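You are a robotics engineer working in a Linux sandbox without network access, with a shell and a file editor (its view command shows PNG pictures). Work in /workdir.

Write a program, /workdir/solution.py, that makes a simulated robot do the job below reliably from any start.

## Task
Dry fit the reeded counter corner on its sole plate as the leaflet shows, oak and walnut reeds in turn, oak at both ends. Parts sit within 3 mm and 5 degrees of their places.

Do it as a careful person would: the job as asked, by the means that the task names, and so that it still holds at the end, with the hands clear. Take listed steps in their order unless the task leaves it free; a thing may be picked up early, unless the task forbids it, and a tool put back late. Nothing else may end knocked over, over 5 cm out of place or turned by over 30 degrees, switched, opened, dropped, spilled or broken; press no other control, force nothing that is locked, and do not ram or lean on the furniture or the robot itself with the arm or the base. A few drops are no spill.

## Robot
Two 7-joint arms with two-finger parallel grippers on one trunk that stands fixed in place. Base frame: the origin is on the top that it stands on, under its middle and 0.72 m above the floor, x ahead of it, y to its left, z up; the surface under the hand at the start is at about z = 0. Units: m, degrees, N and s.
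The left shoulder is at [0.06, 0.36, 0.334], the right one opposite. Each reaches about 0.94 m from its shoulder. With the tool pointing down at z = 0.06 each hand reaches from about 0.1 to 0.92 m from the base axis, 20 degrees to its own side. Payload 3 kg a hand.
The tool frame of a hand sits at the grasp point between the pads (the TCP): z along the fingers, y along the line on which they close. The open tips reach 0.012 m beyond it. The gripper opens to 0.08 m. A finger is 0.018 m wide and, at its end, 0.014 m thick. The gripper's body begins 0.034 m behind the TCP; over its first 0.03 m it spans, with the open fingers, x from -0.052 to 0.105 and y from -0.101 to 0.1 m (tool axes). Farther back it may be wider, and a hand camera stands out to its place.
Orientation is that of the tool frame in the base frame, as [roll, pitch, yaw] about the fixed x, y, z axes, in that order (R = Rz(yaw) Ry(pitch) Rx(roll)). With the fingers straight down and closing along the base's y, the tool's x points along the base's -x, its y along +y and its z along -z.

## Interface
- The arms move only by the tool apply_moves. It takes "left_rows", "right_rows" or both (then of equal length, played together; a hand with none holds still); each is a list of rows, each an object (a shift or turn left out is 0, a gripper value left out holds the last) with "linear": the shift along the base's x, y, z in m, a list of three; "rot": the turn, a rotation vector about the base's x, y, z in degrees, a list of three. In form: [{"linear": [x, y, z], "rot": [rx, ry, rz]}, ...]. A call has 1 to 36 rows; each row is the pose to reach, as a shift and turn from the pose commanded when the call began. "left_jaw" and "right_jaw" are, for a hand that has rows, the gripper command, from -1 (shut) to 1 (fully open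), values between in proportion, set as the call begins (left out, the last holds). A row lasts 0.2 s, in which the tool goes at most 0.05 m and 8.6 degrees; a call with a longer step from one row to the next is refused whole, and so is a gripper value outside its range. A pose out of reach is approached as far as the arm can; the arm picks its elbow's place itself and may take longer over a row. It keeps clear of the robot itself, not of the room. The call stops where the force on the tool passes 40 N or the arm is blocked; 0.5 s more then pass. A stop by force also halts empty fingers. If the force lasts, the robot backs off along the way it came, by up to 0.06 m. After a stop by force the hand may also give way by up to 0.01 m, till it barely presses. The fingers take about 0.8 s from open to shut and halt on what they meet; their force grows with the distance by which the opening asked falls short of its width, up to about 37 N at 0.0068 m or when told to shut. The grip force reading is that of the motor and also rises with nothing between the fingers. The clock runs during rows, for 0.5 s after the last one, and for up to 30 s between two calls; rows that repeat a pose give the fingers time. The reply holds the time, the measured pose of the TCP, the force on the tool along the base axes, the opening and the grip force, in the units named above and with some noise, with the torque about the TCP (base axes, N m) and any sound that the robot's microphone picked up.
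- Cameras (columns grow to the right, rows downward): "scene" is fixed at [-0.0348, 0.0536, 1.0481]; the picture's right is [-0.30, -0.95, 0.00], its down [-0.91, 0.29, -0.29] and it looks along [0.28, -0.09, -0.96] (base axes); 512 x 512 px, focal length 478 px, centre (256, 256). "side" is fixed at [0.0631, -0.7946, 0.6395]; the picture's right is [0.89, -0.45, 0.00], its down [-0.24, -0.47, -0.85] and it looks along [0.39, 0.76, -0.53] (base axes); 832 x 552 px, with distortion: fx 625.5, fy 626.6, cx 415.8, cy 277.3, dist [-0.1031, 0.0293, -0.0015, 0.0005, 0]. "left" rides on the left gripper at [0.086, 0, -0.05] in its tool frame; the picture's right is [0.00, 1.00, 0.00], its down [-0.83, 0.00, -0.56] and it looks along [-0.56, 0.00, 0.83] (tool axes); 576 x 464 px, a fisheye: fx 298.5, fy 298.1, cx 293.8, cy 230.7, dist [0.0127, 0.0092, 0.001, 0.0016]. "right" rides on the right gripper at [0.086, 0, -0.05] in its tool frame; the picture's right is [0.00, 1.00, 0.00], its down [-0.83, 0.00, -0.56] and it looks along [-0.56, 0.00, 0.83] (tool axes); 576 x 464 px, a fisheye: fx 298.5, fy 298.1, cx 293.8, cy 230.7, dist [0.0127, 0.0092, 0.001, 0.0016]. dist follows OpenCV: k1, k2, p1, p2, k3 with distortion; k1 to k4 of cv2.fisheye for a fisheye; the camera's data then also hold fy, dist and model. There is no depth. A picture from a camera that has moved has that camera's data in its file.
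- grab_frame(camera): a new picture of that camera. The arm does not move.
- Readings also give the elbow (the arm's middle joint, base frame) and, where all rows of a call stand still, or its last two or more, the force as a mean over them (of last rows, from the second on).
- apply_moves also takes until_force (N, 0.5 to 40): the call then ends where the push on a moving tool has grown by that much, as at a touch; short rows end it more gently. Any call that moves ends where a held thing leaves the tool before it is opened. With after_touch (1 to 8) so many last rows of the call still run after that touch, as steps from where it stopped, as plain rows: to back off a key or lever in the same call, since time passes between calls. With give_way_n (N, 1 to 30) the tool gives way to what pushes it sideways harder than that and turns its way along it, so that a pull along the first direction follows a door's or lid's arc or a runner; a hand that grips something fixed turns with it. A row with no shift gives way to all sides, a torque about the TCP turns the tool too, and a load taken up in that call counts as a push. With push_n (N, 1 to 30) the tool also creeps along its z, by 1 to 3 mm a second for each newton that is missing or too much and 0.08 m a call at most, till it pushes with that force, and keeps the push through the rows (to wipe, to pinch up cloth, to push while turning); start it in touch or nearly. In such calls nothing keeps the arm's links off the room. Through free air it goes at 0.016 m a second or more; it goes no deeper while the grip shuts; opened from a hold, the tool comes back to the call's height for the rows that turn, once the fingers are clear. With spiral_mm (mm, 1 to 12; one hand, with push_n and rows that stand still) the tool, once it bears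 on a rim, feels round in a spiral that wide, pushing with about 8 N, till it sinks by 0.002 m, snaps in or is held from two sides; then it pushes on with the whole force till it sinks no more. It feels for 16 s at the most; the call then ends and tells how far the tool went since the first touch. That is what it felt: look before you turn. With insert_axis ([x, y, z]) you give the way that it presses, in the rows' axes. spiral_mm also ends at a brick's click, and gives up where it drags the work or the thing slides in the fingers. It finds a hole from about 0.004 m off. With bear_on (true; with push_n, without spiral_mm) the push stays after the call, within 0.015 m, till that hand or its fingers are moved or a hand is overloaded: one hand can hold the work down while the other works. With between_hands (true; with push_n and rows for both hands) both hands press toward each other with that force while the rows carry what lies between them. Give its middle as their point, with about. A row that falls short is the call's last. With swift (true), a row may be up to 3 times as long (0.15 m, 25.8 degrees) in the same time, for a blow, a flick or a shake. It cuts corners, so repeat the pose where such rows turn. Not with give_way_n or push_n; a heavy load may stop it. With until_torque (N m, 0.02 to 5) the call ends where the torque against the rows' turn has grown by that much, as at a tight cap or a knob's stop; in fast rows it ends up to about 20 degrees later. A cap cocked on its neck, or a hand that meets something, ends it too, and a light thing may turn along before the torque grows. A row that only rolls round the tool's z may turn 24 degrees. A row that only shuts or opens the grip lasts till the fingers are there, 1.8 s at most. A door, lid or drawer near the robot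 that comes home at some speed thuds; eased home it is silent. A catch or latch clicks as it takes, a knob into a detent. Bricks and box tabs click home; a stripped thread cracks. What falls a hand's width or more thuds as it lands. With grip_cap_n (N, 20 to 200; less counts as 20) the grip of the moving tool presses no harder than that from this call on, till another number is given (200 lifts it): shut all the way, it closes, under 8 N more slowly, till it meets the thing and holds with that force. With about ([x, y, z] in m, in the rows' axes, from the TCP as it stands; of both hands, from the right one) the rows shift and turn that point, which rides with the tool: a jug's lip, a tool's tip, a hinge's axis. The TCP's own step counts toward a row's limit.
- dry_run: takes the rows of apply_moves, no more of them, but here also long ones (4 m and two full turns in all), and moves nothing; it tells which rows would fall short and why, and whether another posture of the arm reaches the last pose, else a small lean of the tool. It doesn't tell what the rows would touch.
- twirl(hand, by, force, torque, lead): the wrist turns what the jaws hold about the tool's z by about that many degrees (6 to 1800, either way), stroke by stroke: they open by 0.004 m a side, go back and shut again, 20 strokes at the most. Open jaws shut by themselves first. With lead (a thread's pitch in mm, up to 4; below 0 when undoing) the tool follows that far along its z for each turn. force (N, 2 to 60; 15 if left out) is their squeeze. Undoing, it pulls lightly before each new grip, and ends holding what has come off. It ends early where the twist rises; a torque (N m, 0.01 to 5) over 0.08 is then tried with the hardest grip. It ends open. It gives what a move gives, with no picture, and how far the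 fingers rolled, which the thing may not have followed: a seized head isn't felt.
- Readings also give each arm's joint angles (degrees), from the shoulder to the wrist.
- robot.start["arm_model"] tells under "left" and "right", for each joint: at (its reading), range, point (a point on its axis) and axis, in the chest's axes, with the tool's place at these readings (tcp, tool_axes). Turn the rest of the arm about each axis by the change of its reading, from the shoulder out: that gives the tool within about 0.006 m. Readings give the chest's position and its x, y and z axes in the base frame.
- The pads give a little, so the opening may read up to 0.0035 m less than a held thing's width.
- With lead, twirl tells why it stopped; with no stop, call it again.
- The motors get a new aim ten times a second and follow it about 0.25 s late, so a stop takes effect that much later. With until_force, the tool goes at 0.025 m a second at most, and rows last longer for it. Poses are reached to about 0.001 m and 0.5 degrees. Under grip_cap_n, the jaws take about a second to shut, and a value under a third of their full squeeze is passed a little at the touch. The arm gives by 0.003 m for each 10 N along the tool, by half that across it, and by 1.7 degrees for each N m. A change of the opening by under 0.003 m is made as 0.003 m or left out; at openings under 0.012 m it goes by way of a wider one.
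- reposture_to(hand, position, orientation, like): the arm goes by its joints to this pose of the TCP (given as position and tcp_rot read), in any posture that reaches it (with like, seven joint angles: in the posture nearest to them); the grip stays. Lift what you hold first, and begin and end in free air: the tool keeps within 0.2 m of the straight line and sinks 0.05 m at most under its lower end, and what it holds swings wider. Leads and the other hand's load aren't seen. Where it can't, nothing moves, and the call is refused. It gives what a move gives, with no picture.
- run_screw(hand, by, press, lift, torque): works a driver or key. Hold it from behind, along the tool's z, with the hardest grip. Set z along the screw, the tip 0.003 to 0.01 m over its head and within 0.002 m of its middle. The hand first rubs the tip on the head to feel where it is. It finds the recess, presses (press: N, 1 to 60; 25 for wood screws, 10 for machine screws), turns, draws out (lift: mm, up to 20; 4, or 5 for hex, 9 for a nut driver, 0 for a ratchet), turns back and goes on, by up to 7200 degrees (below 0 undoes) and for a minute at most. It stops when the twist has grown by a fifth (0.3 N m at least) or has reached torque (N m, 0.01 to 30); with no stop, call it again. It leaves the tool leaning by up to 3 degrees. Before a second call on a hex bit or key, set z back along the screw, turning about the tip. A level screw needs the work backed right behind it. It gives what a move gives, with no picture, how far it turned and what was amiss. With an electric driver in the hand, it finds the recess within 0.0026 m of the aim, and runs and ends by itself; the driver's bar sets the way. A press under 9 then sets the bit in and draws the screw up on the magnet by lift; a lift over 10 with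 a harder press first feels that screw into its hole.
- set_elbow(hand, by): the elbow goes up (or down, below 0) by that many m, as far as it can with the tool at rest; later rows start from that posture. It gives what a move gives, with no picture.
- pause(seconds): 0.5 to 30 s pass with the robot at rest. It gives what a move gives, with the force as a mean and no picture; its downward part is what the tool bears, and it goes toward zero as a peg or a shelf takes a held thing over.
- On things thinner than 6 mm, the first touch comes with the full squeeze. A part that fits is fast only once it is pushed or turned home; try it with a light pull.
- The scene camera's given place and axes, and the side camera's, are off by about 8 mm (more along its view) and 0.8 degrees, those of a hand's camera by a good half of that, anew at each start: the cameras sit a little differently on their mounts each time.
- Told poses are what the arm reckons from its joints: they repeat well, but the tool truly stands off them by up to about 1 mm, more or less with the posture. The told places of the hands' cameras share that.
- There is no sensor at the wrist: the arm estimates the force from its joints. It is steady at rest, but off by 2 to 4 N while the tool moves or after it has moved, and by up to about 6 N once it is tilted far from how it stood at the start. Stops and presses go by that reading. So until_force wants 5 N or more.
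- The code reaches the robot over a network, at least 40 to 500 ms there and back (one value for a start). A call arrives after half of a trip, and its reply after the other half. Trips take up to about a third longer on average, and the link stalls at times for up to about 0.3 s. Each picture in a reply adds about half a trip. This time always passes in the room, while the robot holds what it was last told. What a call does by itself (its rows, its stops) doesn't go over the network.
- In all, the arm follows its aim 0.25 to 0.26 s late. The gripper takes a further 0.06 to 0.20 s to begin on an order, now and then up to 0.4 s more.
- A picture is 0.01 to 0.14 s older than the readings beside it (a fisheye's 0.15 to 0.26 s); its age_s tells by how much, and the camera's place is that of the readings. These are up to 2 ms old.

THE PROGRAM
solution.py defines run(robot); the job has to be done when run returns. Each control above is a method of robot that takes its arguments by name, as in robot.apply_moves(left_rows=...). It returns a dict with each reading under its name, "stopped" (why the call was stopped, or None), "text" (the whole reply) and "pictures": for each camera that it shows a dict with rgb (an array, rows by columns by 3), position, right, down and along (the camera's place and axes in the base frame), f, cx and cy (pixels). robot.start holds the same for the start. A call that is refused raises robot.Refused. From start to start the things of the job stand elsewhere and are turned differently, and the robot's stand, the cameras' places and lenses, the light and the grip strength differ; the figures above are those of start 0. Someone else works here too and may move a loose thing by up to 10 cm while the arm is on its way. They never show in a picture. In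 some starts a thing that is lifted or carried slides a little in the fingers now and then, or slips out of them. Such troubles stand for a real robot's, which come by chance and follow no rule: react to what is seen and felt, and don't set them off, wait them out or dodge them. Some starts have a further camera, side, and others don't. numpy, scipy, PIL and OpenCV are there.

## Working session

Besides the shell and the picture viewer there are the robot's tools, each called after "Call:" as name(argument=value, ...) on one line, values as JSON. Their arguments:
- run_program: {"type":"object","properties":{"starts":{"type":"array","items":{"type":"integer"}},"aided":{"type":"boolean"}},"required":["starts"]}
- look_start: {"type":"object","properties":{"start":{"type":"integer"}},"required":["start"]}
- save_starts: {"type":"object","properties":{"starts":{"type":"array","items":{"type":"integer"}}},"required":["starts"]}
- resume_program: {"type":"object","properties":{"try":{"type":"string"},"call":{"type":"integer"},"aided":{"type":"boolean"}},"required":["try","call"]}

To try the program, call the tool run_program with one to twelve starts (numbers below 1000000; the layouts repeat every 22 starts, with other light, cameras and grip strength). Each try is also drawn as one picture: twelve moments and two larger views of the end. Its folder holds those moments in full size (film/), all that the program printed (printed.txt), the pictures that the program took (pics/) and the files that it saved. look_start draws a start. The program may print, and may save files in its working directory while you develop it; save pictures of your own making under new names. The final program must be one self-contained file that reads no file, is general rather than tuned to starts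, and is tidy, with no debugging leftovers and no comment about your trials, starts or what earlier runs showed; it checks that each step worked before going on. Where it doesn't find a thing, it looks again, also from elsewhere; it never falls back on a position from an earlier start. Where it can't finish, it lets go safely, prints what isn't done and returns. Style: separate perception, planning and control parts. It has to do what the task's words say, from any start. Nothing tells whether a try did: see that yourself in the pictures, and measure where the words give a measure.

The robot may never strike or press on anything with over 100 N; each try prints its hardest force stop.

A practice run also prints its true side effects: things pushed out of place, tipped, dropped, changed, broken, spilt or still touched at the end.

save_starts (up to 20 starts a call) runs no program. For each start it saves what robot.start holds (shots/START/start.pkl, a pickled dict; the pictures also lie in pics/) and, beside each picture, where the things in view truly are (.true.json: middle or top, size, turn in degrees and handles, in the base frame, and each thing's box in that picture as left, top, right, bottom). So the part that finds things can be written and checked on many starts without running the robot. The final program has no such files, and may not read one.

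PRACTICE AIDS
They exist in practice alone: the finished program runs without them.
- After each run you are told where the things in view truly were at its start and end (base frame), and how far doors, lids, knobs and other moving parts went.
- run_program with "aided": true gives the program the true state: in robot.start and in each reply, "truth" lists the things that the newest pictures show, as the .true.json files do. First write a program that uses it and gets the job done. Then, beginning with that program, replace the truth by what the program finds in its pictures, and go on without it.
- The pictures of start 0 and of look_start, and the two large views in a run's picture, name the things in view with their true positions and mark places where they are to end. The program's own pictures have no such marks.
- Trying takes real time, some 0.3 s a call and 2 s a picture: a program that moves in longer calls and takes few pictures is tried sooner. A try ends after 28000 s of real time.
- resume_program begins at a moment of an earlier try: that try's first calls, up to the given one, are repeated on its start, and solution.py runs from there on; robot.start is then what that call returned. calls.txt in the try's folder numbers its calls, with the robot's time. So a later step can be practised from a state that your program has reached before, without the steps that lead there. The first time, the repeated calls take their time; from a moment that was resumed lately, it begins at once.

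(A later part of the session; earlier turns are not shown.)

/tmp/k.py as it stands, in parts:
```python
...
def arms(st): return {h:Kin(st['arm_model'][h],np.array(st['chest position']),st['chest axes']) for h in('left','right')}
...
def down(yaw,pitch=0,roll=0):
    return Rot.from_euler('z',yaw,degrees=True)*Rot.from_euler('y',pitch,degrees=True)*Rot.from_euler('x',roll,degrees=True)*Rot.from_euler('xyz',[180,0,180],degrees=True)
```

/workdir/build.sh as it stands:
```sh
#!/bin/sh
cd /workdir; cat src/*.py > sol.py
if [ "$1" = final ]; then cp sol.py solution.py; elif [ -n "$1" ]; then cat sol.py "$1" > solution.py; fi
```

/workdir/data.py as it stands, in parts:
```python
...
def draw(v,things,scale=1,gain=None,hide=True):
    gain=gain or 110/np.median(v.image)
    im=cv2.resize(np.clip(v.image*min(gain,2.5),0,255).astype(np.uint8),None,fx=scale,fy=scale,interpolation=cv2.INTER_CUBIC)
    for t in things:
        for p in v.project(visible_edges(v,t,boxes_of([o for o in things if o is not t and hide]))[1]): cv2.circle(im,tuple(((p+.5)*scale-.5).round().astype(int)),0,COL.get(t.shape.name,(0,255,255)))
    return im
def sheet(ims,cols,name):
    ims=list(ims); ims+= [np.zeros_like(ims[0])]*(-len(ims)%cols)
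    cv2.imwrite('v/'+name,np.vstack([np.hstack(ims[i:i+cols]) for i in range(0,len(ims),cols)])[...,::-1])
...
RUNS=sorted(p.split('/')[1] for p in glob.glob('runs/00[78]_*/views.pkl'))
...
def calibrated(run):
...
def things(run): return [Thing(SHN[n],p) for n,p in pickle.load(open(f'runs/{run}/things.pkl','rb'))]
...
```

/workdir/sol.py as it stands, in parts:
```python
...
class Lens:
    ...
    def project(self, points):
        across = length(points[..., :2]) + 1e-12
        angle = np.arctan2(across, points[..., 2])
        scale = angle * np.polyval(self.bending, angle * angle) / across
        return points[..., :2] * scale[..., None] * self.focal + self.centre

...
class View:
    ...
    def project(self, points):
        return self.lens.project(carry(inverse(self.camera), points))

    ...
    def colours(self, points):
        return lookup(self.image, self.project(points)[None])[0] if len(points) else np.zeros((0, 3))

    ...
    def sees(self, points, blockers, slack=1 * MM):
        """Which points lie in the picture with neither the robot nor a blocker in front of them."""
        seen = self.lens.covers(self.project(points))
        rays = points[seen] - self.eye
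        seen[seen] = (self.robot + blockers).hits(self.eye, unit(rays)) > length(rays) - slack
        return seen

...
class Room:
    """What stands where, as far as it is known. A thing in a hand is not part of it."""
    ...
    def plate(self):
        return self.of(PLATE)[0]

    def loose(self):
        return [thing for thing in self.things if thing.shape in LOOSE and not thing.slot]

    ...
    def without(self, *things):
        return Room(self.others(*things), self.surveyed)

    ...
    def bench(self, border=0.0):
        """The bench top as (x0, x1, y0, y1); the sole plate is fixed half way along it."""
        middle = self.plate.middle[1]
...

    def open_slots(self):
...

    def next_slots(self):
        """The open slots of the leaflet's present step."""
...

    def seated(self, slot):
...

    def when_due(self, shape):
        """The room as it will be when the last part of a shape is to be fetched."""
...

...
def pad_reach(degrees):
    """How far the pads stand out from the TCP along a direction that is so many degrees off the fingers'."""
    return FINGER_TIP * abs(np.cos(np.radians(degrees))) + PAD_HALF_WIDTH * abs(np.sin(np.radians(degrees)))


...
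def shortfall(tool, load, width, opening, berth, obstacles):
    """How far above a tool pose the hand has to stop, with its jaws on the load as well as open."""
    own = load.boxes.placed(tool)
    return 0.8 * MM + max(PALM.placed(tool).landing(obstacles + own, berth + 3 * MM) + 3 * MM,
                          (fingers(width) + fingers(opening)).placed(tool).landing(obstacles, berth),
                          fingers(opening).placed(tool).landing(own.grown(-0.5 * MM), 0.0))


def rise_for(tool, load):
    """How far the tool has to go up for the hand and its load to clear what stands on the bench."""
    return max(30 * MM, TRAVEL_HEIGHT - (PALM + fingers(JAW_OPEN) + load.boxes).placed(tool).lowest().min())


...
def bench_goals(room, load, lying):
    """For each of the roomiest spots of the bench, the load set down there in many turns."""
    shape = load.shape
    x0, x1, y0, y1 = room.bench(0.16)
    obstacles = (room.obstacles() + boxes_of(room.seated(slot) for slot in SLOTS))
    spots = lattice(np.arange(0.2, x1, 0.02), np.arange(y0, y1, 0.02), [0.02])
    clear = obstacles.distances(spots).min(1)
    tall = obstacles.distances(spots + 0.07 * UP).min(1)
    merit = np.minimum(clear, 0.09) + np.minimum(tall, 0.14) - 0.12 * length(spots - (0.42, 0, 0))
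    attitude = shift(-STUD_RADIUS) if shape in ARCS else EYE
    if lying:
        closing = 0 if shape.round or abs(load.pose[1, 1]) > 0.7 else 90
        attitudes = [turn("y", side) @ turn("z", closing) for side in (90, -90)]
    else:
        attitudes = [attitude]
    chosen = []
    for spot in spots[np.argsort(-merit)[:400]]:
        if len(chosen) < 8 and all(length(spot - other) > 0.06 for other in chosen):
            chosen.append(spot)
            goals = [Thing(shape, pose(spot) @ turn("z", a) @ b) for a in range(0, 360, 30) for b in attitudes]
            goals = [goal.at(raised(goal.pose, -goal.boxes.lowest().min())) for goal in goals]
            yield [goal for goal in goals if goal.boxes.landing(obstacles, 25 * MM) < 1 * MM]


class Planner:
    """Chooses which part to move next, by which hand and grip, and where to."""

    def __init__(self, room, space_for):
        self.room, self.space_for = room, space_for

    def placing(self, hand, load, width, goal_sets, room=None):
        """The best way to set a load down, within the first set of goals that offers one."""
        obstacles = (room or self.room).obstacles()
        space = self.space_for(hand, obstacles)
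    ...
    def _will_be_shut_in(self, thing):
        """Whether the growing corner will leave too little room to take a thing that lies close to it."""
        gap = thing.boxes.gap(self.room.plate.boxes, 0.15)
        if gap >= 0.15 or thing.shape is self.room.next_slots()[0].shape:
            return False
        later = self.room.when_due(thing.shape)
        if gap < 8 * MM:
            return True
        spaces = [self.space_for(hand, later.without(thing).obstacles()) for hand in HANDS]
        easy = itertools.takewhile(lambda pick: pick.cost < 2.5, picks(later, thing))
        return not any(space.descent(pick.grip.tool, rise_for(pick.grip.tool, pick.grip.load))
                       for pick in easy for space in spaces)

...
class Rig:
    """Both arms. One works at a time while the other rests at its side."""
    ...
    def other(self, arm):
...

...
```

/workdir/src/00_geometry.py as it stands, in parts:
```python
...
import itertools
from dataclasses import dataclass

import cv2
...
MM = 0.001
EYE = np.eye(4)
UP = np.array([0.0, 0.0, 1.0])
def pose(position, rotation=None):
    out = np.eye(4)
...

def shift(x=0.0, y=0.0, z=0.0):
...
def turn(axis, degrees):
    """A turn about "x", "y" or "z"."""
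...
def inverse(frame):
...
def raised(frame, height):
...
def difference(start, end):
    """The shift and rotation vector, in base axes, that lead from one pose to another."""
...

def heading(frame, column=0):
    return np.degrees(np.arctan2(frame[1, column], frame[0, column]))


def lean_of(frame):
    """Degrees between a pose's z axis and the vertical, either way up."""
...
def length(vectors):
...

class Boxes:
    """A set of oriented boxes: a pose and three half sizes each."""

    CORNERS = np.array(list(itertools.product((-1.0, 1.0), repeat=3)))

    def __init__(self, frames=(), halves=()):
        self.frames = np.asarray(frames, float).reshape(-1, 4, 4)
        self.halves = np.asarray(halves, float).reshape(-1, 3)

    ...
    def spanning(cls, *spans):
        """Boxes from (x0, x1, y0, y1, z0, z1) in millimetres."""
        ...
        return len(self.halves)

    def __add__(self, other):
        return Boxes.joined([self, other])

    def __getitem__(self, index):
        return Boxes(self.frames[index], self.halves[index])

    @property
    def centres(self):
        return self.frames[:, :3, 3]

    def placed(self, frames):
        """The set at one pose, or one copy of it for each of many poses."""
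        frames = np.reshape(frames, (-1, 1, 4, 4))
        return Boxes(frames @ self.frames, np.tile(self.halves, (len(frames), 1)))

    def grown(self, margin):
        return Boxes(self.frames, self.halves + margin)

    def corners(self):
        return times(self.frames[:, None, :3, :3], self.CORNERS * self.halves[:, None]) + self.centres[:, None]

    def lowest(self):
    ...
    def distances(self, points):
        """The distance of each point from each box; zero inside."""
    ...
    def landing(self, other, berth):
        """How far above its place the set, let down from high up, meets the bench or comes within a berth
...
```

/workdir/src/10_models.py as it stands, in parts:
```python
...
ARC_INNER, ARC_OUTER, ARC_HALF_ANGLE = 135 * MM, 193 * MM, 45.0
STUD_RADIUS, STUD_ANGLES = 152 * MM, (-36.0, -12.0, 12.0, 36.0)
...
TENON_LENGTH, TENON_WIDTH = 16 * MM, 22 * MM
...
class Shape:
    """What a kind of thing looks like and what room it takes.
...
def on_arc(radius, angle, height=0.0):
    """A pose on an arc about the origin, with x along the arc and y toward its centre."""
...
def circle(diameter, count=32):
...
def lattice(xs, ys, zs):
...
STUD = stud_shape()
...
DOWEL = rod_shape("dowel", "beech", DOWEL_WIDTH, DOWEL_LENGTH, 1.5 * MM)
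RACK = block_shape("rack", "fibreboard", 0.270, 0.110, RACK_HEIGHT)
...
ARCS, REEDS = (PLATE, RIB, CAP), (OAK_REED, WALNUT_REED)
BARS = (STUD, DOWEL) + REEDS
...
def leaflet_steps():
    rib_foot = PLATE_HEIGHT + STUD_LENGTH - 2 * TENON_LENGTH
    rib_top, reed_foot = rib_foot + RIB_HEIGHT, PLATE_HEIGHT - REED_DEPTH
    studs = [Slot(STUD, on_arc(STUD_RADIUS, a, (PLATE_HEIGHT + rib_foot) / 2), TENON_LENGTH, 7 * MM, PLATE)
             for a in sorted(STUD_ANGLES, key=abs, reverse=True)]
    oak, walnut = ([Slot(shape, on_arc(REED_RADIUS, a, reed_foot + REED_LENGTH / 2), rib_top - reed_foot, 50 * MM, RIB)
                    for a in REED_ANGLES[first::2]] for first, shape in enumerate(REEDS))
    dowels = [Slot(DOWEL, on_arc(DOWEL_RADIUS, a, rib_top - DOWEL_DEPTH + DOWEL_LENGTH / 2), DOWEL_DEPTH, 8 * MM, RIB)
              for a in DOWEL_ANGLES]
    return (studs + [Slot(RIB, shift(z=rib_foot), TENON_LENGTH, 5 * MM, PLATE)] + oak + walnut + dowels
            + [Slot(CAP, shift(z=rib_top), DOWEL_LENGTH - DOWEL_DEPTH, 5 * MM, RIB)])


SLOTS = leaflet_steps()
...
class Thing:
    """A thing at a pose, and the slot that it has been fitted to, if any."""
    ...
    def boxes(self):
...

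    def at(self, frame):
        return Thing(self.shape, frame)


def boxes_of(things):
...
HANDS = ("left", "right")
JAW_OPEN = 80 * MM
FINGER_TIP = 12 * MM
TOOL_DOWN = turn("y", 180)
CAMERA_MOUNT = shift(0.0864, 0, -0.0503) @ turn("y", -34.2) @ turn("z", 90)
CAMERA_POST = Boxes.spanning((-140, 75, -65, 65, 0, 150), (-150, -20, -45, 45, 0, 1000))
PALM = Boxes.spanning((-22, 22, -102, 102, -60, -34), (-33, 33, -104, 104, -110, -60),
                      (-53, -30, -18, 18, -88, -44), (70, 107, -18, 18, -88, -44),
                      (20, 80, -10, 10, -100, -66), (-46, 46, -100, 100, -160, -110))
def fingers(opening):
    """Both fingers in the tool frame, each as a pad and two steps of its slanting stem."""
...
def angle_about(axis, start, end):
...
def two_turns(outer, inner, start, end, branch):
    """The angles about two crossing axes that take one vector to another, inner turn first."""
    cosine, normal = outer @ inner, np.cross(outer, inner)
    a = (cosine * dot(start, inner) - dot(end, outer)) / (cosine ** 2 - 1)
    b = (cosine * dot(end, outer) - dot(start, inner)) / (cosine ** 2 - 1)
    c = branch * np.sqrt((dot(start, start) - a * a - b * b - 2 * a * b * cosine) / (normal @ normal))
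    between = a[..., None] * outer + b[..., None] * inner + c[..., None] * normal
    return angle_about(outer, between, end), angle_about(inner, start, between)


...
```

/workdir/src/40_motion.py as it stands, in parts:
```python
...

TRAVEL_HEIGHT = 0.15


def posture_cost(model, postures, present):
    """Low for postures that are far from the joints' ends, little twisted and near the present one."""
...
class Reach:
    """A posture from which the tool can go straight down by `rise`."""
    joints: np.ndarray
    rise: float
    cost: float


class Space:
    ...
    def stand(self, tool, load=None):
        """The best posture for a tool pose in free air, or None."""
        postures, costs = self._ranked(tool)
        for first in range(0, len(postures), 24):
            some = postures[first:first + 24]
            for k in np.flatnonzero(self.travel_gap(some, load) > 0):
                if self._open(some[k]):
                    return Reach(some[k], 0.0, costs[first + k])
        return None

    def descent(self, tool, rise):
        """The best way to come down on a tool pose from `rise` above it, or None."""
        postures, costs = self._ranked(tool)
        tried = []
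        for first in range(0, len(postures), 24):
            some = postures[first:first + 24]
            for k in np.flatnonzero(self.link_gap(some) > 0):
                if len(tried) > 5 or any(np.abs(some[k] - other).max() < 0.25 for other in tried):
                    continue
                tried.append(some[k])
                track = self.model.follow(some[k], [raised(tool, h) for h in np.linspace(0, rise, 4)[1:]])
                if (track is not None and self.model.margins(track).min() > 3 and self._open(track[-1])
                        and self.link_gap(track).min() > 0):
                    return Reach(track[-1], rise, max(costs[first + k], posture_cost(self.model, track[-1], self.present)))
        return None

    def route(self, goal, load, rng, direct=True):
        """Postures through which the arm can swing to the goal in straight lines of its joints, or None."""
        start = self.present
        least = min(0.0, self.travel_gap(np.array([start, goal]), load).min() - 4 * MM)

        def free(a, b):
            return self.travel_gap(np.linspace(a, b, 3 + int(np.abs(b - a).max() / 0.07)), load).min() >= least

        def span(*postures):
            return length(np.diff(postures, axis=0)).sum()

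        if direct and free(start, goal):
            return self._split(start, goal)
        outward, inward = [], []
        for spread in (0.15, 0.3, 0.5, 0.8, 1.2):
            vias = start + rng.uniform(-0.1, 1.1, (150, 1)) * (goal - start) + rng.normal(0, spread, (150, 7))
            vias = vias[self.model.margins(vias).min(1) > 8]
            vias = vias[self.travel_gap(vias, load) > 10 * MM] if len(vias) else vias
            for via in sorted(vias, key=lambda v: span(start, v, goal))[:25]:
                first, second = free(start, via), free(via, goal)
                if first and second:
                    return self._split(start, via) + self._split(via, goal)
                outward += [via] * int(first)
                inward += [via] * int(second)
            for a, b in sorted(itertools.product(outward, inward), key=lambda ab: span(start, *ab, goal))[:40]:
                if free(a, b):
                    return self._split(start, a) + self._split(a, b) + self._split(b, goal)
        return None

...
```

View /workdir/v/a.png

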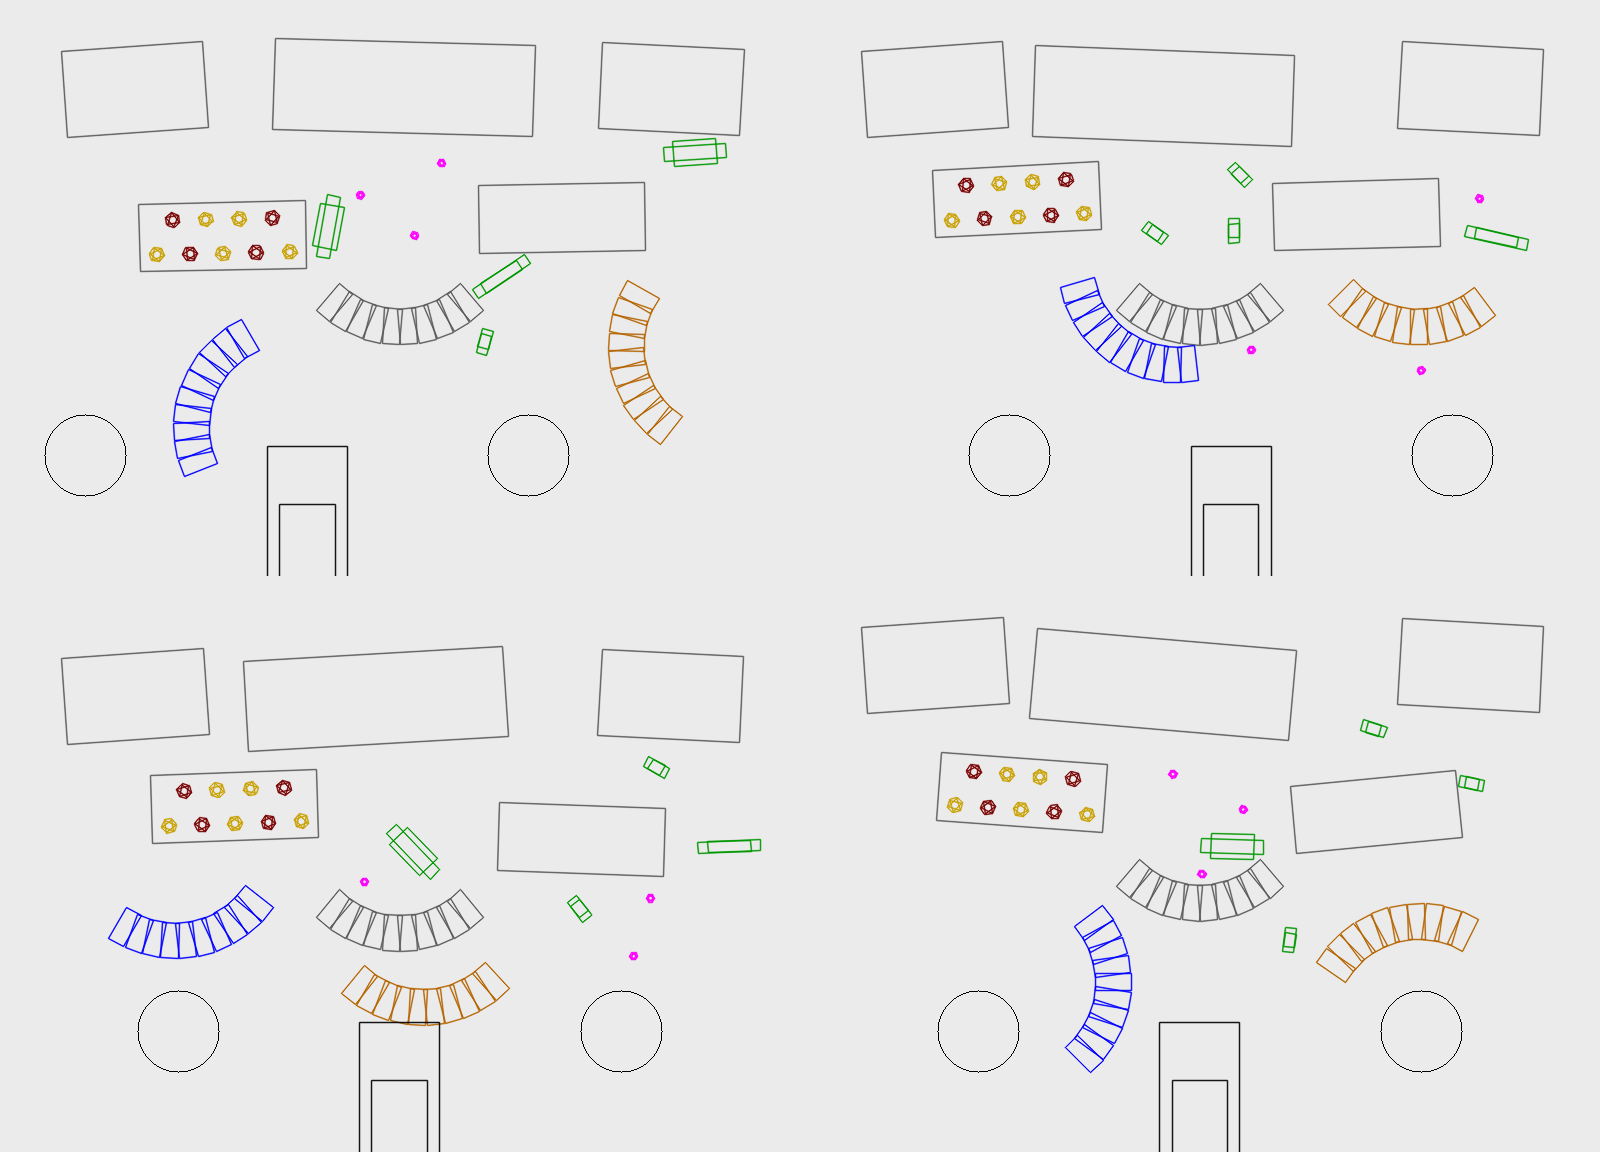

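```bash
cd /workdir; python3 -c "
from data import *
ims=[]
V,_=calibrated('008_start12'); T=things('008_start12')
post=Thing(Shape('p','paper',*[None]*6),EYE)
vs=sorted(V,key=lambda v:length(v.project(np.array([[0.03,0,0.03]]))[0]-v.lens.centre))[:4]
for v in vs:
    im=draw(v,T)
    for q in v.project(CAMERA_POST[:1].corners()[0]): cv2.circle(im,tuple(q.astype(int)),3,(255,0,0),-1)
    ims.append(im)
V,_=calibrated('007_start19'); T=things('007_start19')
vs=sorted(V,key=lambda v:length(v.project(np.array([[0.55,-.63,0.0]]))[0]-v.lens.centre))[:2]
ims+=[draw(v,T) for v in vs]
sheet(ims,3,'a.png')
"; python3 tr.py 19
```

```text
007_start19 left 0.98 [ 284.697 -149.816   12.   ] 180.0
007_start19 right 0.99 [ 285.587 -150.381   12.   ] 179.94
== 19 ['scene', 'left', 'right', 'side']
   beech dowel [0.482, -0.086, 0.014] [0.012, 0.012, 0.028] 73.0 0 [0.0, 0.028] 
   curved oak cap [0.209, -0.541, 0.011] [0.273, 0.098, 0.022] -169.0 0 [0.0, 0.022] 
   curved top rib [0.156, 0.16, 0.009] [0.273, 0.098, 0.018] 160.0 0 [0.0, 0.018] 
   plywood stud [0.431, -0.034, 0.009] [0.04, 0.018, 0.102] -100.0 90 [0.0, 0.018] 
   plywood stud [0.35, -0.315, 0.02] [0.04, 0.018, 0.102] 33.0 90 [0.0, 0.04] 
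   plywood stud [0.245, -0.288, 0.051] [0.04, 0.018, 0.102] 164.0 0 [0.0, 0.102] 
   plywood stud [0.552, -0.629, 0.009] [0.04, 0.018, 0.102] 4.0 90 [0.0, 0.018] 
   reeds 9
```

View /workdir/v/a.png

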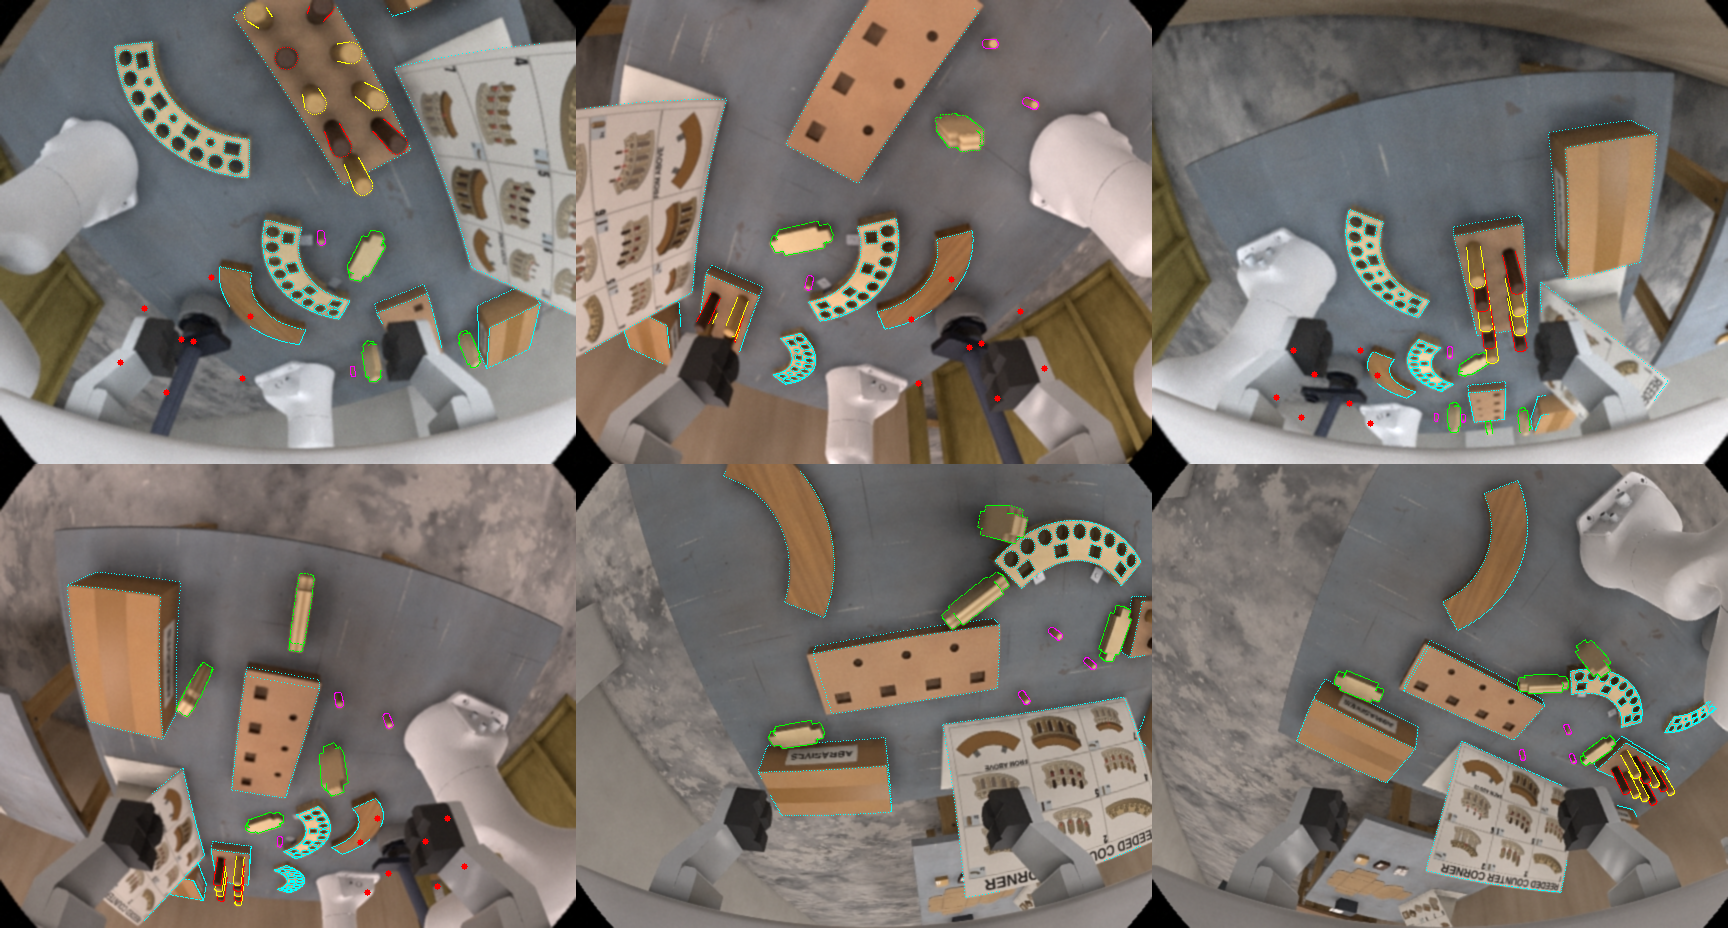

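```bash
cd /workdir; cat > t14.py <<'EOF'
from data import *
for run in ('008_start12','008_start18','007_start19','007_start1','008_start5'):
    V,_=calibrated(run); T=boxes_of(things(run))
    P=lattice(np.arange(-.16,.1,.005),np.arange(-.12,.12,.005),np.r_[np.arange(.005,.12,.01),.15,.2,.3])
    votes=np.zeros(len(P)); n=np.zeros(len(P))
    for v in V:
        v.robot=v.robot[:-2]; s=v.sees(P,T); c=np.log(v.colours(P[s])+4)-v.lens.bench_colour
        votes[s]+=c[:,1]<-.45; n[s]+=1
    ok=(n>=5)&(votes/np.maximum(n,1)>.85); line=run
    for z in np.unique(P[:,2]):
        q=P[ok&(P[:,2]==z)]*1e3
        if len(q): line+=' |z%d x%d..%d y%d..%d'%(z*1e3,q[:,0].min(),q[:,0].max(),q[:,1].min(),q[:,1].max())
    print(line)
EOF
python3 t14.py
```

```text
008_start12 |z5 x-89..65 y-54..15 |z15 x-84..70 y-54..15 |z24 x-74..10 y-59..20 |z34 x-64..30 y-69..25 |z44 x-54..40 y-74..35 |z54 x-44..45 y-44..40 |z64 x-34..50 y-49..45 |z75 x-34..55 y-49..45 |z84 x-29..65 y-44..35 |z94 x-24..75 y-34..25 |z104 x-19..80 y-24..25 |z114 x-14..80 y-9..10
008_start18 |z5 x-49..-9 y-49..25 |z15 x-44..0 y-29..25 |z24 x-39..10 y-34..55 |z34 x-29..25 y-34..30 |z44 x-29..40 y-39..35 |z54 x-14..45 y-44..40 |z64 x-9..50 y-44..45 |z75 x-9..55 y-49..45 |z84 x-9..65 y-44..35 |z94 x-9..75 y-34..30 |z104 x-4..80 y-24..25 |z114 x5..80 y-4..5
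007_start19 |z5 x-44..0 y-59..65 |z15 x-44..5 y-64..70 |z24 x-49..10 y-69..75 |z34 x-94..25 y-94..80 |z44 x-44..40 y-39..90 |z54 x-39..45 y-49..50 |z64 x-34..50 y-54..60 |z75 x-34..55 y-59..55 |z84 x-29..65 y-49..45 |z94 x-29..75 y-34..35 |z104 x-29..80 y-24..25 |z114 x-29..20 y-14..25 |z150 x-24..0 y-9..15
007_start1 |z44 x10..25 y30..40 |z64 x25..45 y35..45 |z75 x40..55 y35..45
008_start5 left 1.00 [284.041 -49.841  12.   ] -179.96
008_start5 right 0.98 [284.885 -49.51   12.   ] 179.97
008_start5 |z5 x-39..-14 y-49..5 |z15 x-44..-4 y-54..25 |z24 x-49..10 y-49..30 |z34 x-49..25 y-29..30 |z44 x-44..40 y-39..35 |z54 x-39..45 y-44..45 |z64 x-34..50 y-49..55 |z75 x-24..55 y-44..50 |z84 x-19..65 y-34..45 |z94 x-14..75 y-29..35 |z104 x-9..85 y-24..25 |z114 x0..85 y-14..15
```

```bash
cd /workdir; python3 - <<'EOF'
p='src/10_models.py'; s=open(p).read()
s=s.replace("CAMERA_POST = Boxes.spanning((-140, 75, -65, 65, 0, 150), (-150, -20, -45, 45, 0, 1000))","CAMERA_POST = Boxes.spanning((-60, 58, -56, 56, 0, 110), (-110, 10, -35, 35, 0, 300), (-150, -20, -45, 45, 0, 1000))")
open(p,'w').write(s)
p='src/00_geometry.py'; s=open(p).read()
s=s.replace('''def heading(frame, column=0):''','''def between(start, end, share):
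    """The pose that lies a share of the way from one pose to another."""
    step = share * difference(start, end)
    return pose(start[:3, 3] + step[:3], Rotation.from_rotvec(step[3:]).as_matrix() @ start[:3, :3])


def heading(frame, column=0):''')
open(p,'w').write(s)
p='src/10_models.py'; s=open(p).read()
s=s.replace("between = a[..., None] * outer","midway = a[..., None] * outer").replace("return angle_about(outer, between, end), angle_about(inner, start, between)","return angle_about(outer, midway, end), angle_about(inner, start, midway)")
s=s.replace('''    def at(self, frame):
        return Thing(self.shape, frame)
''','''    @property
    def lying(self):
        return self.shape in BARS and lean_of(self.pose) > 20

    def at(self, frame):
        return Thing(self.shape, frame)
''')
open(p,'w').write(s)
p='src/40_motion.py'; s=open(p).read()
s=s.replace('''                    return Reach(track[-1], rise, max(costs[first + k], posture_cost(self.model, track[-1], self.present)))
''','''                    cost = max(costs[first + k], posture_cost(self.model, track[-1], self.present))
                    return Reach(track[-1], max(0.0, cost - EASY_POSTURE))
''')
s=s.replace("return Reach(some[k], 0.0, costs[first + k])","return Reach(some[k], max(0.0, costs[first + k] - EASY_POSTURE))")
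s=s.replace('''    """A posture from which the tool can go straight down by `rise`."""
    joints: np.ndarray
    rise: float
''','''    """A posture to swing to, and how awkward it is."""
    joints: np.ndarray
''')
s=s.replace("TRAVEL_HEIGHT = 0.15\n","TRAVEL_HEIGHT = 0.15\nEASY_POSTURE = 0.7\n")
s=s.replace('''        """The best way to come down on a tool pose from `rise` above it, or None."""''','''        """The best posture from which the tool can come straight down by `rise` to a pose, or None."""''')
open(p,'w').write(s)
EOF
cat > src/50_transfer.py <<'EOF'
# =============================================================================
# Planning: grips and goals
# =============================================================================

# How far from its end a bar is held, in millimetres, each with its cost.
UPRIGHT_DEPTHS = {STUD: ((22, 0), (14, 0.8), (3, 3)), DOWEL: ((0, 0),), **dict.fromkeys(REEDS, ((2, 0),))}
LYING_DEPTHS = {STUD: ((28, 0), (40, 0.7), (51, 1.5), (7, 3), (70, 4)), DOWEL: ((5, 0), (9, 1), (14, 2)),
                **dict.fromkeys(REEDS, ((12, 0), (25, 0.7), (40, 1.5), (55, 2.5), (80, 4)))}
# Ways to come down with open jaws, the roomiest first: the gap to the thing, the berth to others, the cost.
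APPROACHES = ((10 * MM, 6 * MM, 0.0), (6 * MM, 4 * MM, 0.6), (4 * MM, 2 * MM, 1.8), (2.5 * MM, 0.7 * MM, 4.5))
PAD_HALF_WIDTH = 9 * MM


@dataclass
class Grip:
    """Where the tool takes a thing. `load` is the thing in the tool's frame, its z toward the end that is to be up."""
    tool: np.ndarray
    load: Thing
    width: float
    opening: float = 0.0
    cost: float = 0.0


def pad_reach(degrees):
    """How far the pads stand out from the TCP along a direction that is so many degrees off the fingers'."""
    return FINGER_TIP * abs(np.cos(np.radians(degrees))) + PAD_HALF_WIDTH * abs(np.sin(np.radians(degrees)))


def arc_grips(thing):
    for angle, spin, lean in itertools.product(range(-35, 36, 5), (0, 180), (0, 15, -15, 30, -30)):
        spot = on_arc((ARC_INNER + ARC_OUTER) / 2, angle, 2 * MM + pad_reach(lean))
        tool = spot @ turn("z", spin) @ turn("y", lean) @ TOOL_DOWN
        yield Grip(thing.pose @ tool, thing.at(inverse(tool)), ARC_OUTER - ARC_INNER,
                   cost=(angle / 11) ** 2 + abs(lean) / 8)


def bar_holds(thing, breadth):
    """Offset, depth, lean and cost of the holds on a bar that is so broad across the jaws."""
    if thing.lying:
        for (depth, cost), lean in itertools.product(LYING_DEPTHS[thing.shape], range(-90, 91, 15)):
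            offset = np.sign(lean) * max(0.0, pad_reach(90 - lean) + 1.5 * MM - breadth / 2)
            yield offset, depth * MM, lean, cost + abs(lean) / 45
    else:
        for (depth, cost), lean, offset in itertools.product(
                UPRIGHT_DEPTHS[thing.shape], (0, 15, -15, 30, -30, 45, -45), (0, 3, -3, 5, -5)):
            yield offset * MM, depth * MM, lean, cost + abs(lean) / 8 + offset ** 2 / 7


def bar_grips(thing):
    shape = thing.shape
    for frame in (thing.pose, thing.pose @ turn("x", 180)):
        level = np.degrees(np.arctan2(frame[2, 1], frame[2, 0]))
        spins = (0, 90, 180, 270) if not shape.round else (level, level + 180) if thing.lying else range(0, 360, 15)
        for spin in spins if frame[2, 2] > -0.7 else ():
            sideways = not shape.round and spin % 180 > 0
            breadth, width = shape.size[1::-1] if sideways else shape.size[:2]
            for offset, depth, lean, cost in bar_holds(thing, breadth):
                hold = shift(offset, 0, shape.size[2] / 2 - depth) @ turn("y", lean) @ TOOL_DOWN
                tool = frame @ turn("z", spin) @ hold
                if tool[2, 2] < -0.65 and abs(tool[2, 1]) < 0.6:
                    yield Grip(tool, thing.at(inverse(hold) @ turn("z", 90 * sideways)),
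                               TENON_WIDTH if sideways and depth < 8 * MM else width,
                               cost=cost + 1.5 * (sideways and not thing.lying))


def all_grips(thing):
    return list(arc_grips(thing) if thing.shape in ARCS else bar_grips(thing))


def shortfall(tool, load, width, opening, berth, obstacles):
    """How far above a tool pose the hand has to stop, with its jaws on the load as well as open."""
    own = load.boxes.placed(tool)
    return 0.8 * MM + max(PALM.placed(tool).landing(obstacles + own, berth + 3 * MM) + 3 * MM,
                          (fingers(width) + fingers(opening)).placed(tool).landing(obstacles, berth),
                          fingers(opening).placed(tool).landing(own.grown(-0.5 * MM), 0.0))


def hand_with(load):
    return PALM + fingers(JAW_OPEN) + load.boxes


def rise_for(tool, load):
    """How far the tool has to go up for the hand and its load to clear what stands on the bench."""
    return max(30 * MM, TRAVEL_HEIGHT - hand_with(load).placed(tool).lowest().min())


def is_covered(room, thing):
    """Whether something is in the way of lifting a thing straight up."""
    bored = ARCS + (RACK,) if thing.shape in BARS and lean_of(thing.pose) < 10 else ()
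    above = [other for other in room.others(thing) if other.shape not in bored and not other.slot]
    return thing.boxes.grown(-3 * MM).landing(boxes_of(above), 0.0) > 4 * MM


def clear_grips(room, thing, limit):
    """The grips on a thing that the hand has room for and that cost less than a limit, the best first."""
    obstacles = room.without(thing).obstacles()
    grips = [] if is_covered(room, thing) else all_grips(thing)
    queue = sorted((grip.cost, k, 0) for k, grip in enumerate(grips))
    while queue and queue[0][0] < limit:
        cost, k, level = heapq.heappop(queue)
        grip, (gap, berth, _) = grips[k], APPROACHES[level]
        opening = min(JAW_OPEN, grip.width + 2 * gap)
        if shortfall(grip.tool, grip.load, grip.width, opening, berth, obstacles) <= 0:
            yield replace(grip, opening=opening, cost=cost)
        elif level + 1 < len(APPROACHES):
            heapq.heappush(queue, (grip.cost + APPROACHES[level + 1][2], k, level + 1))


def slot_goals(room, load):
    """For each open slot of a load that nothing loose lies over, the part in it in each of its equal turns."""
    shape, clutter = load.shape, boxes_of(room.loose())
    turns = (0,) if shape in ARCS else range(0, 360, 30 if shape.round else 180)
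    for slot in room.next_slots():
        part = room.seated(slot)
        if slot.shape is shape and part.boxes.landing(clutter, 2 * MM) <= 0:
            yield [Thing(shape, part.pose @ turn("z", a), slot) for a in turns]


def bench_goals(room, load, lying=False):
    """For each of the roomiest spots of the bench, the load set down there in many turns."""
    shape, (_, far, right, left) = load.shape, room.bench(0.16)
    obstacles = room.obstacles() + boxes_of(room.seated(slot) for slot in SLOTS)
    spots = lattice(np.arange(0.2, far, 0.02), np.arange(right, left, 0.02), [0.02])
    low, high = (obstacles.distances(spots + z * UP).min(1) for z in (0.0, 0.04))
    from_shoulder = length(np.c_[spots[:, 0] - 0.06, np.abs(spots[:, 1]) - 0.36])
    merit = (np.minimum(low, 0.12 if shape in ARCS else 0.07) + np.minimum(high, 0.12)
             + 0.7 * np.minimum(from_shoulder, 0.3) - 0.06 * length(spots - room.plate.middle))
    attitudes = [shift(-STUD_RADIUS) if shape in ARCS else EYE]
    if lying:
        roll = 0 if shape.round or abs(load.pose[1, 1]) > 0.7 else 90
        attitudes = [turn("y", side) @ turn("z", roll) for side in (90, -90)]
    chosen = []
    for spot in spots[np.argsort(-merit)[:300]]:
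        if len(chosen) < 8 and all(length(spot - other) > 0.05 for other in chosen):
            chosen.append(spot)
            goals = [Thing(shape, pose(spot) @ turn("z", a) @ b) for a in range(0, 360, 30) for b in attitudes]
            goals = [goal.at(raised(goal.pose, -goal.boxes.lowest().min())) for goal in goals]
            yield [goal for goal in goals if goal.boxes.landing(obstacles, 22 * MM) < 1 * MM]


def slides(room, thing):
    """Level motions, the least first, that bring a thing past the others to where a plain grip has room."""
    obstacles, (near, far, right, left) = room.without(thing).obstacles(), room.bench(0.1)
    plain = min(all_grips(thing), key=lambda grip: lean_of(grip.tool) + length(grip.tool[:3, 3] - thing.middle) / MM)
    rolls = thing.shape in BARS and thing.boxes.corners()[..., 2].max() > 0.9 * thing.shape.size[0]
    bearings = (0, 180) if rolls else range(0, 360, 20)
    turns = (0,) if rolls or thing.shape in ARCS else (0, 30, -30, 60, -60)
    middle = pose(thing.middle) @ turn("z", heading(thing.pose, 2 * (thing.shape in BARS)))
    options = itertools.product(np.arange(0.03, 0.22, 0.02), bearings, turns)
    for distance, bearing, angle in sorted(options, key=lambda option: option[0] + abs(option[2]) / 1500):
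        end = middle @ turn("z", bearing) @ shift(distance) @ turn("z", angle - bearing)
        way = [between(middle, end, share) @ inverse(middle) for share in np.linspace(0, 1, 9)]
        if (near < end[0, 3] < far and right < end[1, 3] < left
                and shortfall(way[-1] @ plain.tool, plain.load, plain.width, JAW_OPEN, 12 * MM, obstacles) <= 0
                and thing.boxes.grown(-2 * MM).placed(way[1:]).gap(obstacles) > 0):
            yield np.array(way)


def presses(thing):
    """Grips that only press on the top of a thing, the fingertips spread along it."""
    spread = 40 * MM if thing.shape in (STUD,) + REEDS else 0.0
    top = np.r_[thing.middle[:2], thing.boxes.corners()[..., 2].max()]
    across = heading(thing.pose, 2) + 90 if thing.shape in BARS else heading(thing.pose)
    for lean, spin in itertools.product((0, 15, -15, 30, -30), (0, 180) if spread else (0, 180, 90, 270)):
        tool = pose(top + pad_reach(lean) * UP) @ turn("z", across + spin) @ turn("y", lean) @ TOOL_DOWN
        tool = pose(-FINGER_TIP * tool[:3, 2] * (1, 1, 0)) @ tool
        yield Grip(tool, thing.at(inverse(tool) @ thing.pose), spread, spread)


# =============================================================================
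# Planning: the next move
# =============================================================================

@dataclass
class Placing:
    """How a load is set down. `goal` is the thing as it is to end up."""
    goal: Thing
    opening: float
    reach: Reach
    cost: float


@dataclass
class Move:
    """A thing is taken and carried to its placing, or else pressed and slid along by the motion `slide`."""
    thing: Thing
    grip: Grip
    hand: str
    reach: Reach
    placing: Placing = None
    slide: np.ndarray = None


class Planner:
    """Chooses which part to move next, by which hand and grip, and where to."""

    def __init__(self, room, space_for):
        self.room, self.space_for = room, space_for
        self.hands = HANDS
        self.within_reach = set()

    def _placing(self, space, room, load, width, goal_sets):
        """The best way to set a load down, within the first set of goals that offers an easy one."""
        best = None
        for goals in goal_sets(room, load):
            options = []
            for goal in goals:
                tool, drop = goal.pose @ inverse(load.pose), goal.slot.drop if goal.slot else 0.0
                for gap, berth, cost in APPROACHES[1:3] if tool[2, 2] < 0.1 else ():
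                    opening = min(JAW_OPEN, width + 2 * gap)
                    short = max(0.0, shortfall(tool, load, width, opening, berth, space.obstacles))
                    if short <= drop:
                        options.append((cost - 0.6 + short / (drop + MM), raised(tool, short), goal, opening))
                        break
            for cost, tool, goal, opening in sorted(options, key=lambda option: option[0]):
                if best and best.cost < cost + 0.1:
                    break
                reach = space.descent(tool, rise_for(tool, load))
                if reach and (not best or cost + reach.cost < best.cost):
                    best = Placing(goal, opening, reach, cost + reach.cost)
            if best and best.cost < 1.5:
                break
        return best

    def _transfer(self, room, thing, goal_sets, limit):
        """The best move that carries a thing to one of the goals for less than a limit."""
        rest = room.without(thing)
        spaces = {hand: self.space_for(hand, rest.obstacles()) for hand in self.hands}
        best, placings = None, {}
        for grip in clear_grips(room, thing, limit):
            for rank, (hand, space) in enumerate(spaces.items()):
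                key, cost = (hand, grip.load.pose.round(4).tobytes()), grip.cost + 0.3 * rank
                if placings.get(key, True) is None or cost + (placings[key].cost if key in placings else 0) >= limit:
                    continue
                reach = space.descent(grip.tool, rise_for(grip.tool, grip.load))
                if reach and key not in placings:
                    placings[key] = self._placing(space, rest, grip.load, grip.width, goal_sets)
                if reach and placings[key] and cost + reach.cost + placings[key].cost < limit:
                    best = Move(thing, grip, hand, reach, placings[key])
                    limit = cost + reach.cost + placings[key].cost - 0.2
            if grip.cost >= limit:
                break
        return best

    def _to_bench(self, thing, limit):
        return (self._transfer(self.room, thing, bench_goals, limit)
                or thing.lying and self._transfer(self.room, thing, partial(bench_goals, lying=True), limit))

    def _drag(self, thing):
        """A move that slides a thing, lying flat on the bench, out to where it can be taken."""
        flat = lean_of(thing.pose) > 80 if thing.shape in BARS else lean_of(thing.pose) < 5
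        if not flat or is_covered(self.room, thing) or thing.boxes.lowest().min() > 5 * MM:
            return None
        obstacles = self.room.without(thing).obstacles()
        spaces = {hand: self.space_for(hand, obstacles) for hand in self.hands}
        for way in itertools.islice(slides(self.room, thing), 12):
            for grip, (hand, space) in itertools.product(presses(thing), spaces.items()):
                tools, rise = way @ grip.tool, rise_for(grip.tool, grip.load)
                if (PALM.placed(tools).landing(obstacles, 7 * MM) < -6 * MM
                        and fingers(grip.opening).placed(tools).landing(obstacles, 2 * MM) < -3 * MM):
                    reach, end = space.descent(tools[0], rise), space.descent(tools[-1], rise)
                    if reach and end and np.abs(reach.joints - end.joints).max() < 1.5:
                        return Move(thing, grip, hand, reach, slide=way[-1])
        return None

    def _unblock(self, thing, limit):
        """A move that takes another loose thing out of a thing's way."""
        others = [other for other in self.room.loose() if other is not thing]
        bare = self.room.without(*others)
        move = self._transfer(bare, thing, slot_goals, limit) or self._transfer(bare, thing, bench_goals, limit)
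        if not move:
            return None
        load = move.grip.load
        swept = hand_with(load).placed([move.grip.tool, move.placing.goal.pose @ inverse(load.pose)])
        blockers = [other for other in others if swept.landing(other.boxes, 6 * MM) > 2 * MM]
        return first(self._to_bench(other, limit) or self._drag(other) for other in blockers)

    def _will_be_shut_in(self, thing):
        """Whether the growing corner will leave too little room to take a thing that lies close to it."""
        gap = thing.boxes.gap(self.room.plate.boxes, 0.15)
        if gap >= 0.15 or thing in self.within_reach or thing.shape is self.room.next_slots()[0].shape:
            return False
        later = self.room.when_due(thing.shape)
        spaces = [self.space_for(hand, later.without(thing).obstacles()) for hand in self.hands]
        if gap > 8 * MM and any(space.descent(grip.tool, rise_for(grip.tool, grip.load))
                                for grip in clear_grips(later, thing, 2.5) for space in spaces):
            self.within_reach.add(thing)
        return thing not in self.within_reach

    def _moves(self, limit):
        room = self.room
        for thing in filter(self._will_be_shut_in, room.loose()):
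            yield self._to_bench(thing, limit) or self._drag(thing) or self._unblock(thing, limit)
        due = [thing for thing in room.loose() if thing.shape is room.next_slots()[0].shape]
        due.sort(key=lambda thing: thing.boxes.gap(room.plate.boxes, 0.6) - thing.lying)
        for thing in due:
            yield self._transfer(room, thing, slot_goals, limit)
        for thing in due:
            if thing.lying:
                yield self._to_bench(thing, limit) or self._drag(thing) or self._unblock(thing, limit)
            else:
                yield self._unblock(thing, limit) or self._to_bench(thing, limit) or self._drag(thing)

    def next_move(self, busy, detours):
        """The next move, or None. `busy` is the hand at work; after detours, more awkward moves will do."""
        self.hands = sorted(HANDS, key=lambda hand: hand != busy)
        return first(self._moves(6.0 + 1.5 * detours)) or first(self._moves(20.0))

    def placing(self, hand, load, width, to_slot):
        """How to set down what a hand holds, as it holds it: in its slot if that is asked for, else on the bench."""
        space = self.space_for(hand, self.room.obstacles())
        choices = [slot_goals] * to_slot + [bench_goals] + [partial(bench_goals, lying=True)] * (load.shape in BARS)
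        return first(self._placing(space, self.room, load, width, goal_sets) for goal_sets in choices)


EOF
python3 - <<'EOF'
p='/workdir/src/00_geometry.py'; s=open(p).read()
s=s.replace("from dataclasses import dataclass\n","from dataclasses import dataclass, replace\nfrom functools import partial\n")
s=s.replace('''class Boxes:''','''def first(options):
    """The first option that is neither None nor empty."""
    return next(filter(None, options), None)


class Boxes:''')
open(p,'w').write(s)
for f in ('src/40_motion.py','src/10_models.py'):
    p='/workdir/'+f; s=open(p).read()
    s=s.replace("for first in range(0, len(postures), 24)","for batch in range(0, len(postures), 24)").replace("postures[first:first + 24]","postures[batch:batch + 24]").replace("costs[first + k]","costs[batch + k]")
    s=s.replace("first, second = free(start, via), free(via, goal)\n                if first and second:","there, onward = free(start, via), free(via, goal)\n                if there and onward:").replace("[via] * int(first)","[via] * int(there)").replace("[via] * int(second)","[via] * int(onward)")
    s=s.replace("REED_ANGLES[first::2]] for first, shape in enumerate(REEDS)","REED_ANGLES[k::2]] for k, shape in enumerate(REEDS)")
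    open(p,'w').write(s)
EOF
./build.sh
cat > t13.py <<'EOF'
from data import *
def setup(run,T=None):
    d=pickle.load(open(f'runs/{run}/views.pkl','rb')); room=Room(T or things(run),True)
    class R: start=d['start']
    rig=Rig(R,room)
    for h,a in rig.arms.items(): a.readings[f'{h}_joint angles']=np.degrees(rig.rests[h])
    return room,rig,Planner(room,lambda h,o:rig.space(rig.arms[h],o))
def simulate(room,P,name,skip=REEDS):
    busy='left'; print(name,end=': '); T0=time.time(); det=0
    for n in range(34):
        if not room.open_slots(): break
        t0=time.time(); m=P.next_move(busy,det)
        if not m or det>7: print('STUCK '+room.next_slots()[0].shape.name,end=''); break
        room.things.remove(m.thing); busy=m.hand
        goal=m.placing.goal if m.placing else m.thing.at(m.slide@m.thing.pose); room.things.append(goal); det=0 if goal.slot else det+1
        tot=m.grip.cost+m.reach.cost+(m.placing.cost if m.placing else 0); dt=time.time()-t0
        if tot>1.2 or dt>4 or not goal.slot:
            print('%s%s:%s %.1f/%.1f/%.1f%s%s%s | '%('' if goal.slot else 'PARK ' if m.placing else 'DRAG ',m.thing.shape.name[:4],busy[0],m.grip.cost,m.reach.cost,m.placing.cost if m.placing else 0,' lean%d'%lean_of(m.grip.tool) if lean_of(m.grip.tool)>3 else '',' %.0fs'%dt if dt>4 else '','' if goal.slot else goal.middle.round(2)),end='',flush=True)
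    print('%.0fs'%(time.time()-T0),flush=True)
if __name__=='__main__':
  for run in sys.argv[1:] or RUNS:
    room,rig,P=setup(run); simulate(room,P,run)
EOF
cat > par.sh <<'EOF'
#!/bin/bash
# par.sh script args... : split the args over two processes
export OMP_NUM_THREADS=1 OPENBLAS_NUM_THREADS=1; s=$1; shift; a=("$@"); n=$(( (${#a[@]}+1)/2 ))
timeout ${T:-550} python3 $s "${a[@]:0:n}" > o1.txt 2>&1 & timeout ${T:-550} python3 $s "${a[@]:n}" > o2.txt 2>&1; wait; cat o1.txt o2.txt
EOF
T=400 ./par.sh t13.py 007_start0 007_start19 007_start1 008_start11 008_start12 008_start18
```

```text
007_start0: dowe:r 1.9/2.3/0.1 lean14 | 11s
007_start19: stud:l 1.3/0.0/0.0 5s | PARK stud:l 1.7/0.0/1.2 lean14 11s[ 0.4  -0.11  0.05] | DRAG stud:r 0.0/1.2/0.0 lean14 25s[ 0.44 -0.62  0.01] | stud:r 4.0/0.0/0.8 lean45 6s | STUCK stud93s
007_start1: stud:l 4.3/0.3/0.4 lean29 | stud:r 1.5/0.0/1.8 | top :l 3.8/0.0/1.2 lean29 6s | oak :r 0.0/0.0/0.3 7s | oak :l 0.0/0.7/1.2 15s | oak :l 1.9/0.0/1.4 lean15 17s | PARK waln:l 0.0/0.0/0.0 111s[0.4  0.18 0.05] | oak :l 3.8/0.0/2.3 lean29 37s | PARK waln:l 0.0/0.2/1.2 51s[0.2  0.64 0.05] | oak :l 3.8/0.0/2.6 lean30 23s | 008_start11: DRAG top :r 0.0/0.0/0.0[0.22 0.19 0.01] | PARK dowe:r 0.0/0.3/0.0[ 0.58 -0.19  0.01] | PARK top :r 0.0/0.0/0.0[0.3  0.31 0.01] | stud:r 2.0/0.0/0.1 | oak :l 0.0/0.0/1.3 | dowe:r 0.0/0.0/0.0 25s | dowe:r 0.0/0.0/0.0 34s | PARK cap:l 0.0/0.0/0.0 53s[ 0.28 -0.21  0.01] | dowe:r 5.6/0.9/0.2 lean45 35s | 157s
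008_start12: PARK top :r 3.7/0.0/0.0 lean14 5s[0.24 0.26 0.01] | DRAG cap:l 0.0/0.0/0.0 lean14 6s[ 0.13 -0.11  0.01] | PARK dowe:l 0.0/0.0/0.0[ 0.44 -0.08  0.01] | DRAG cap:l 0.0/0.0/0.0 14s[ 0.12 -0.14  0.01] | stud:l 1.3/0.2/0.0 lean29 | stud:r 1.3/0.0/1.0 lean29 | dowe:l 1.9/1.7/0.1 lean15 42s | 
```

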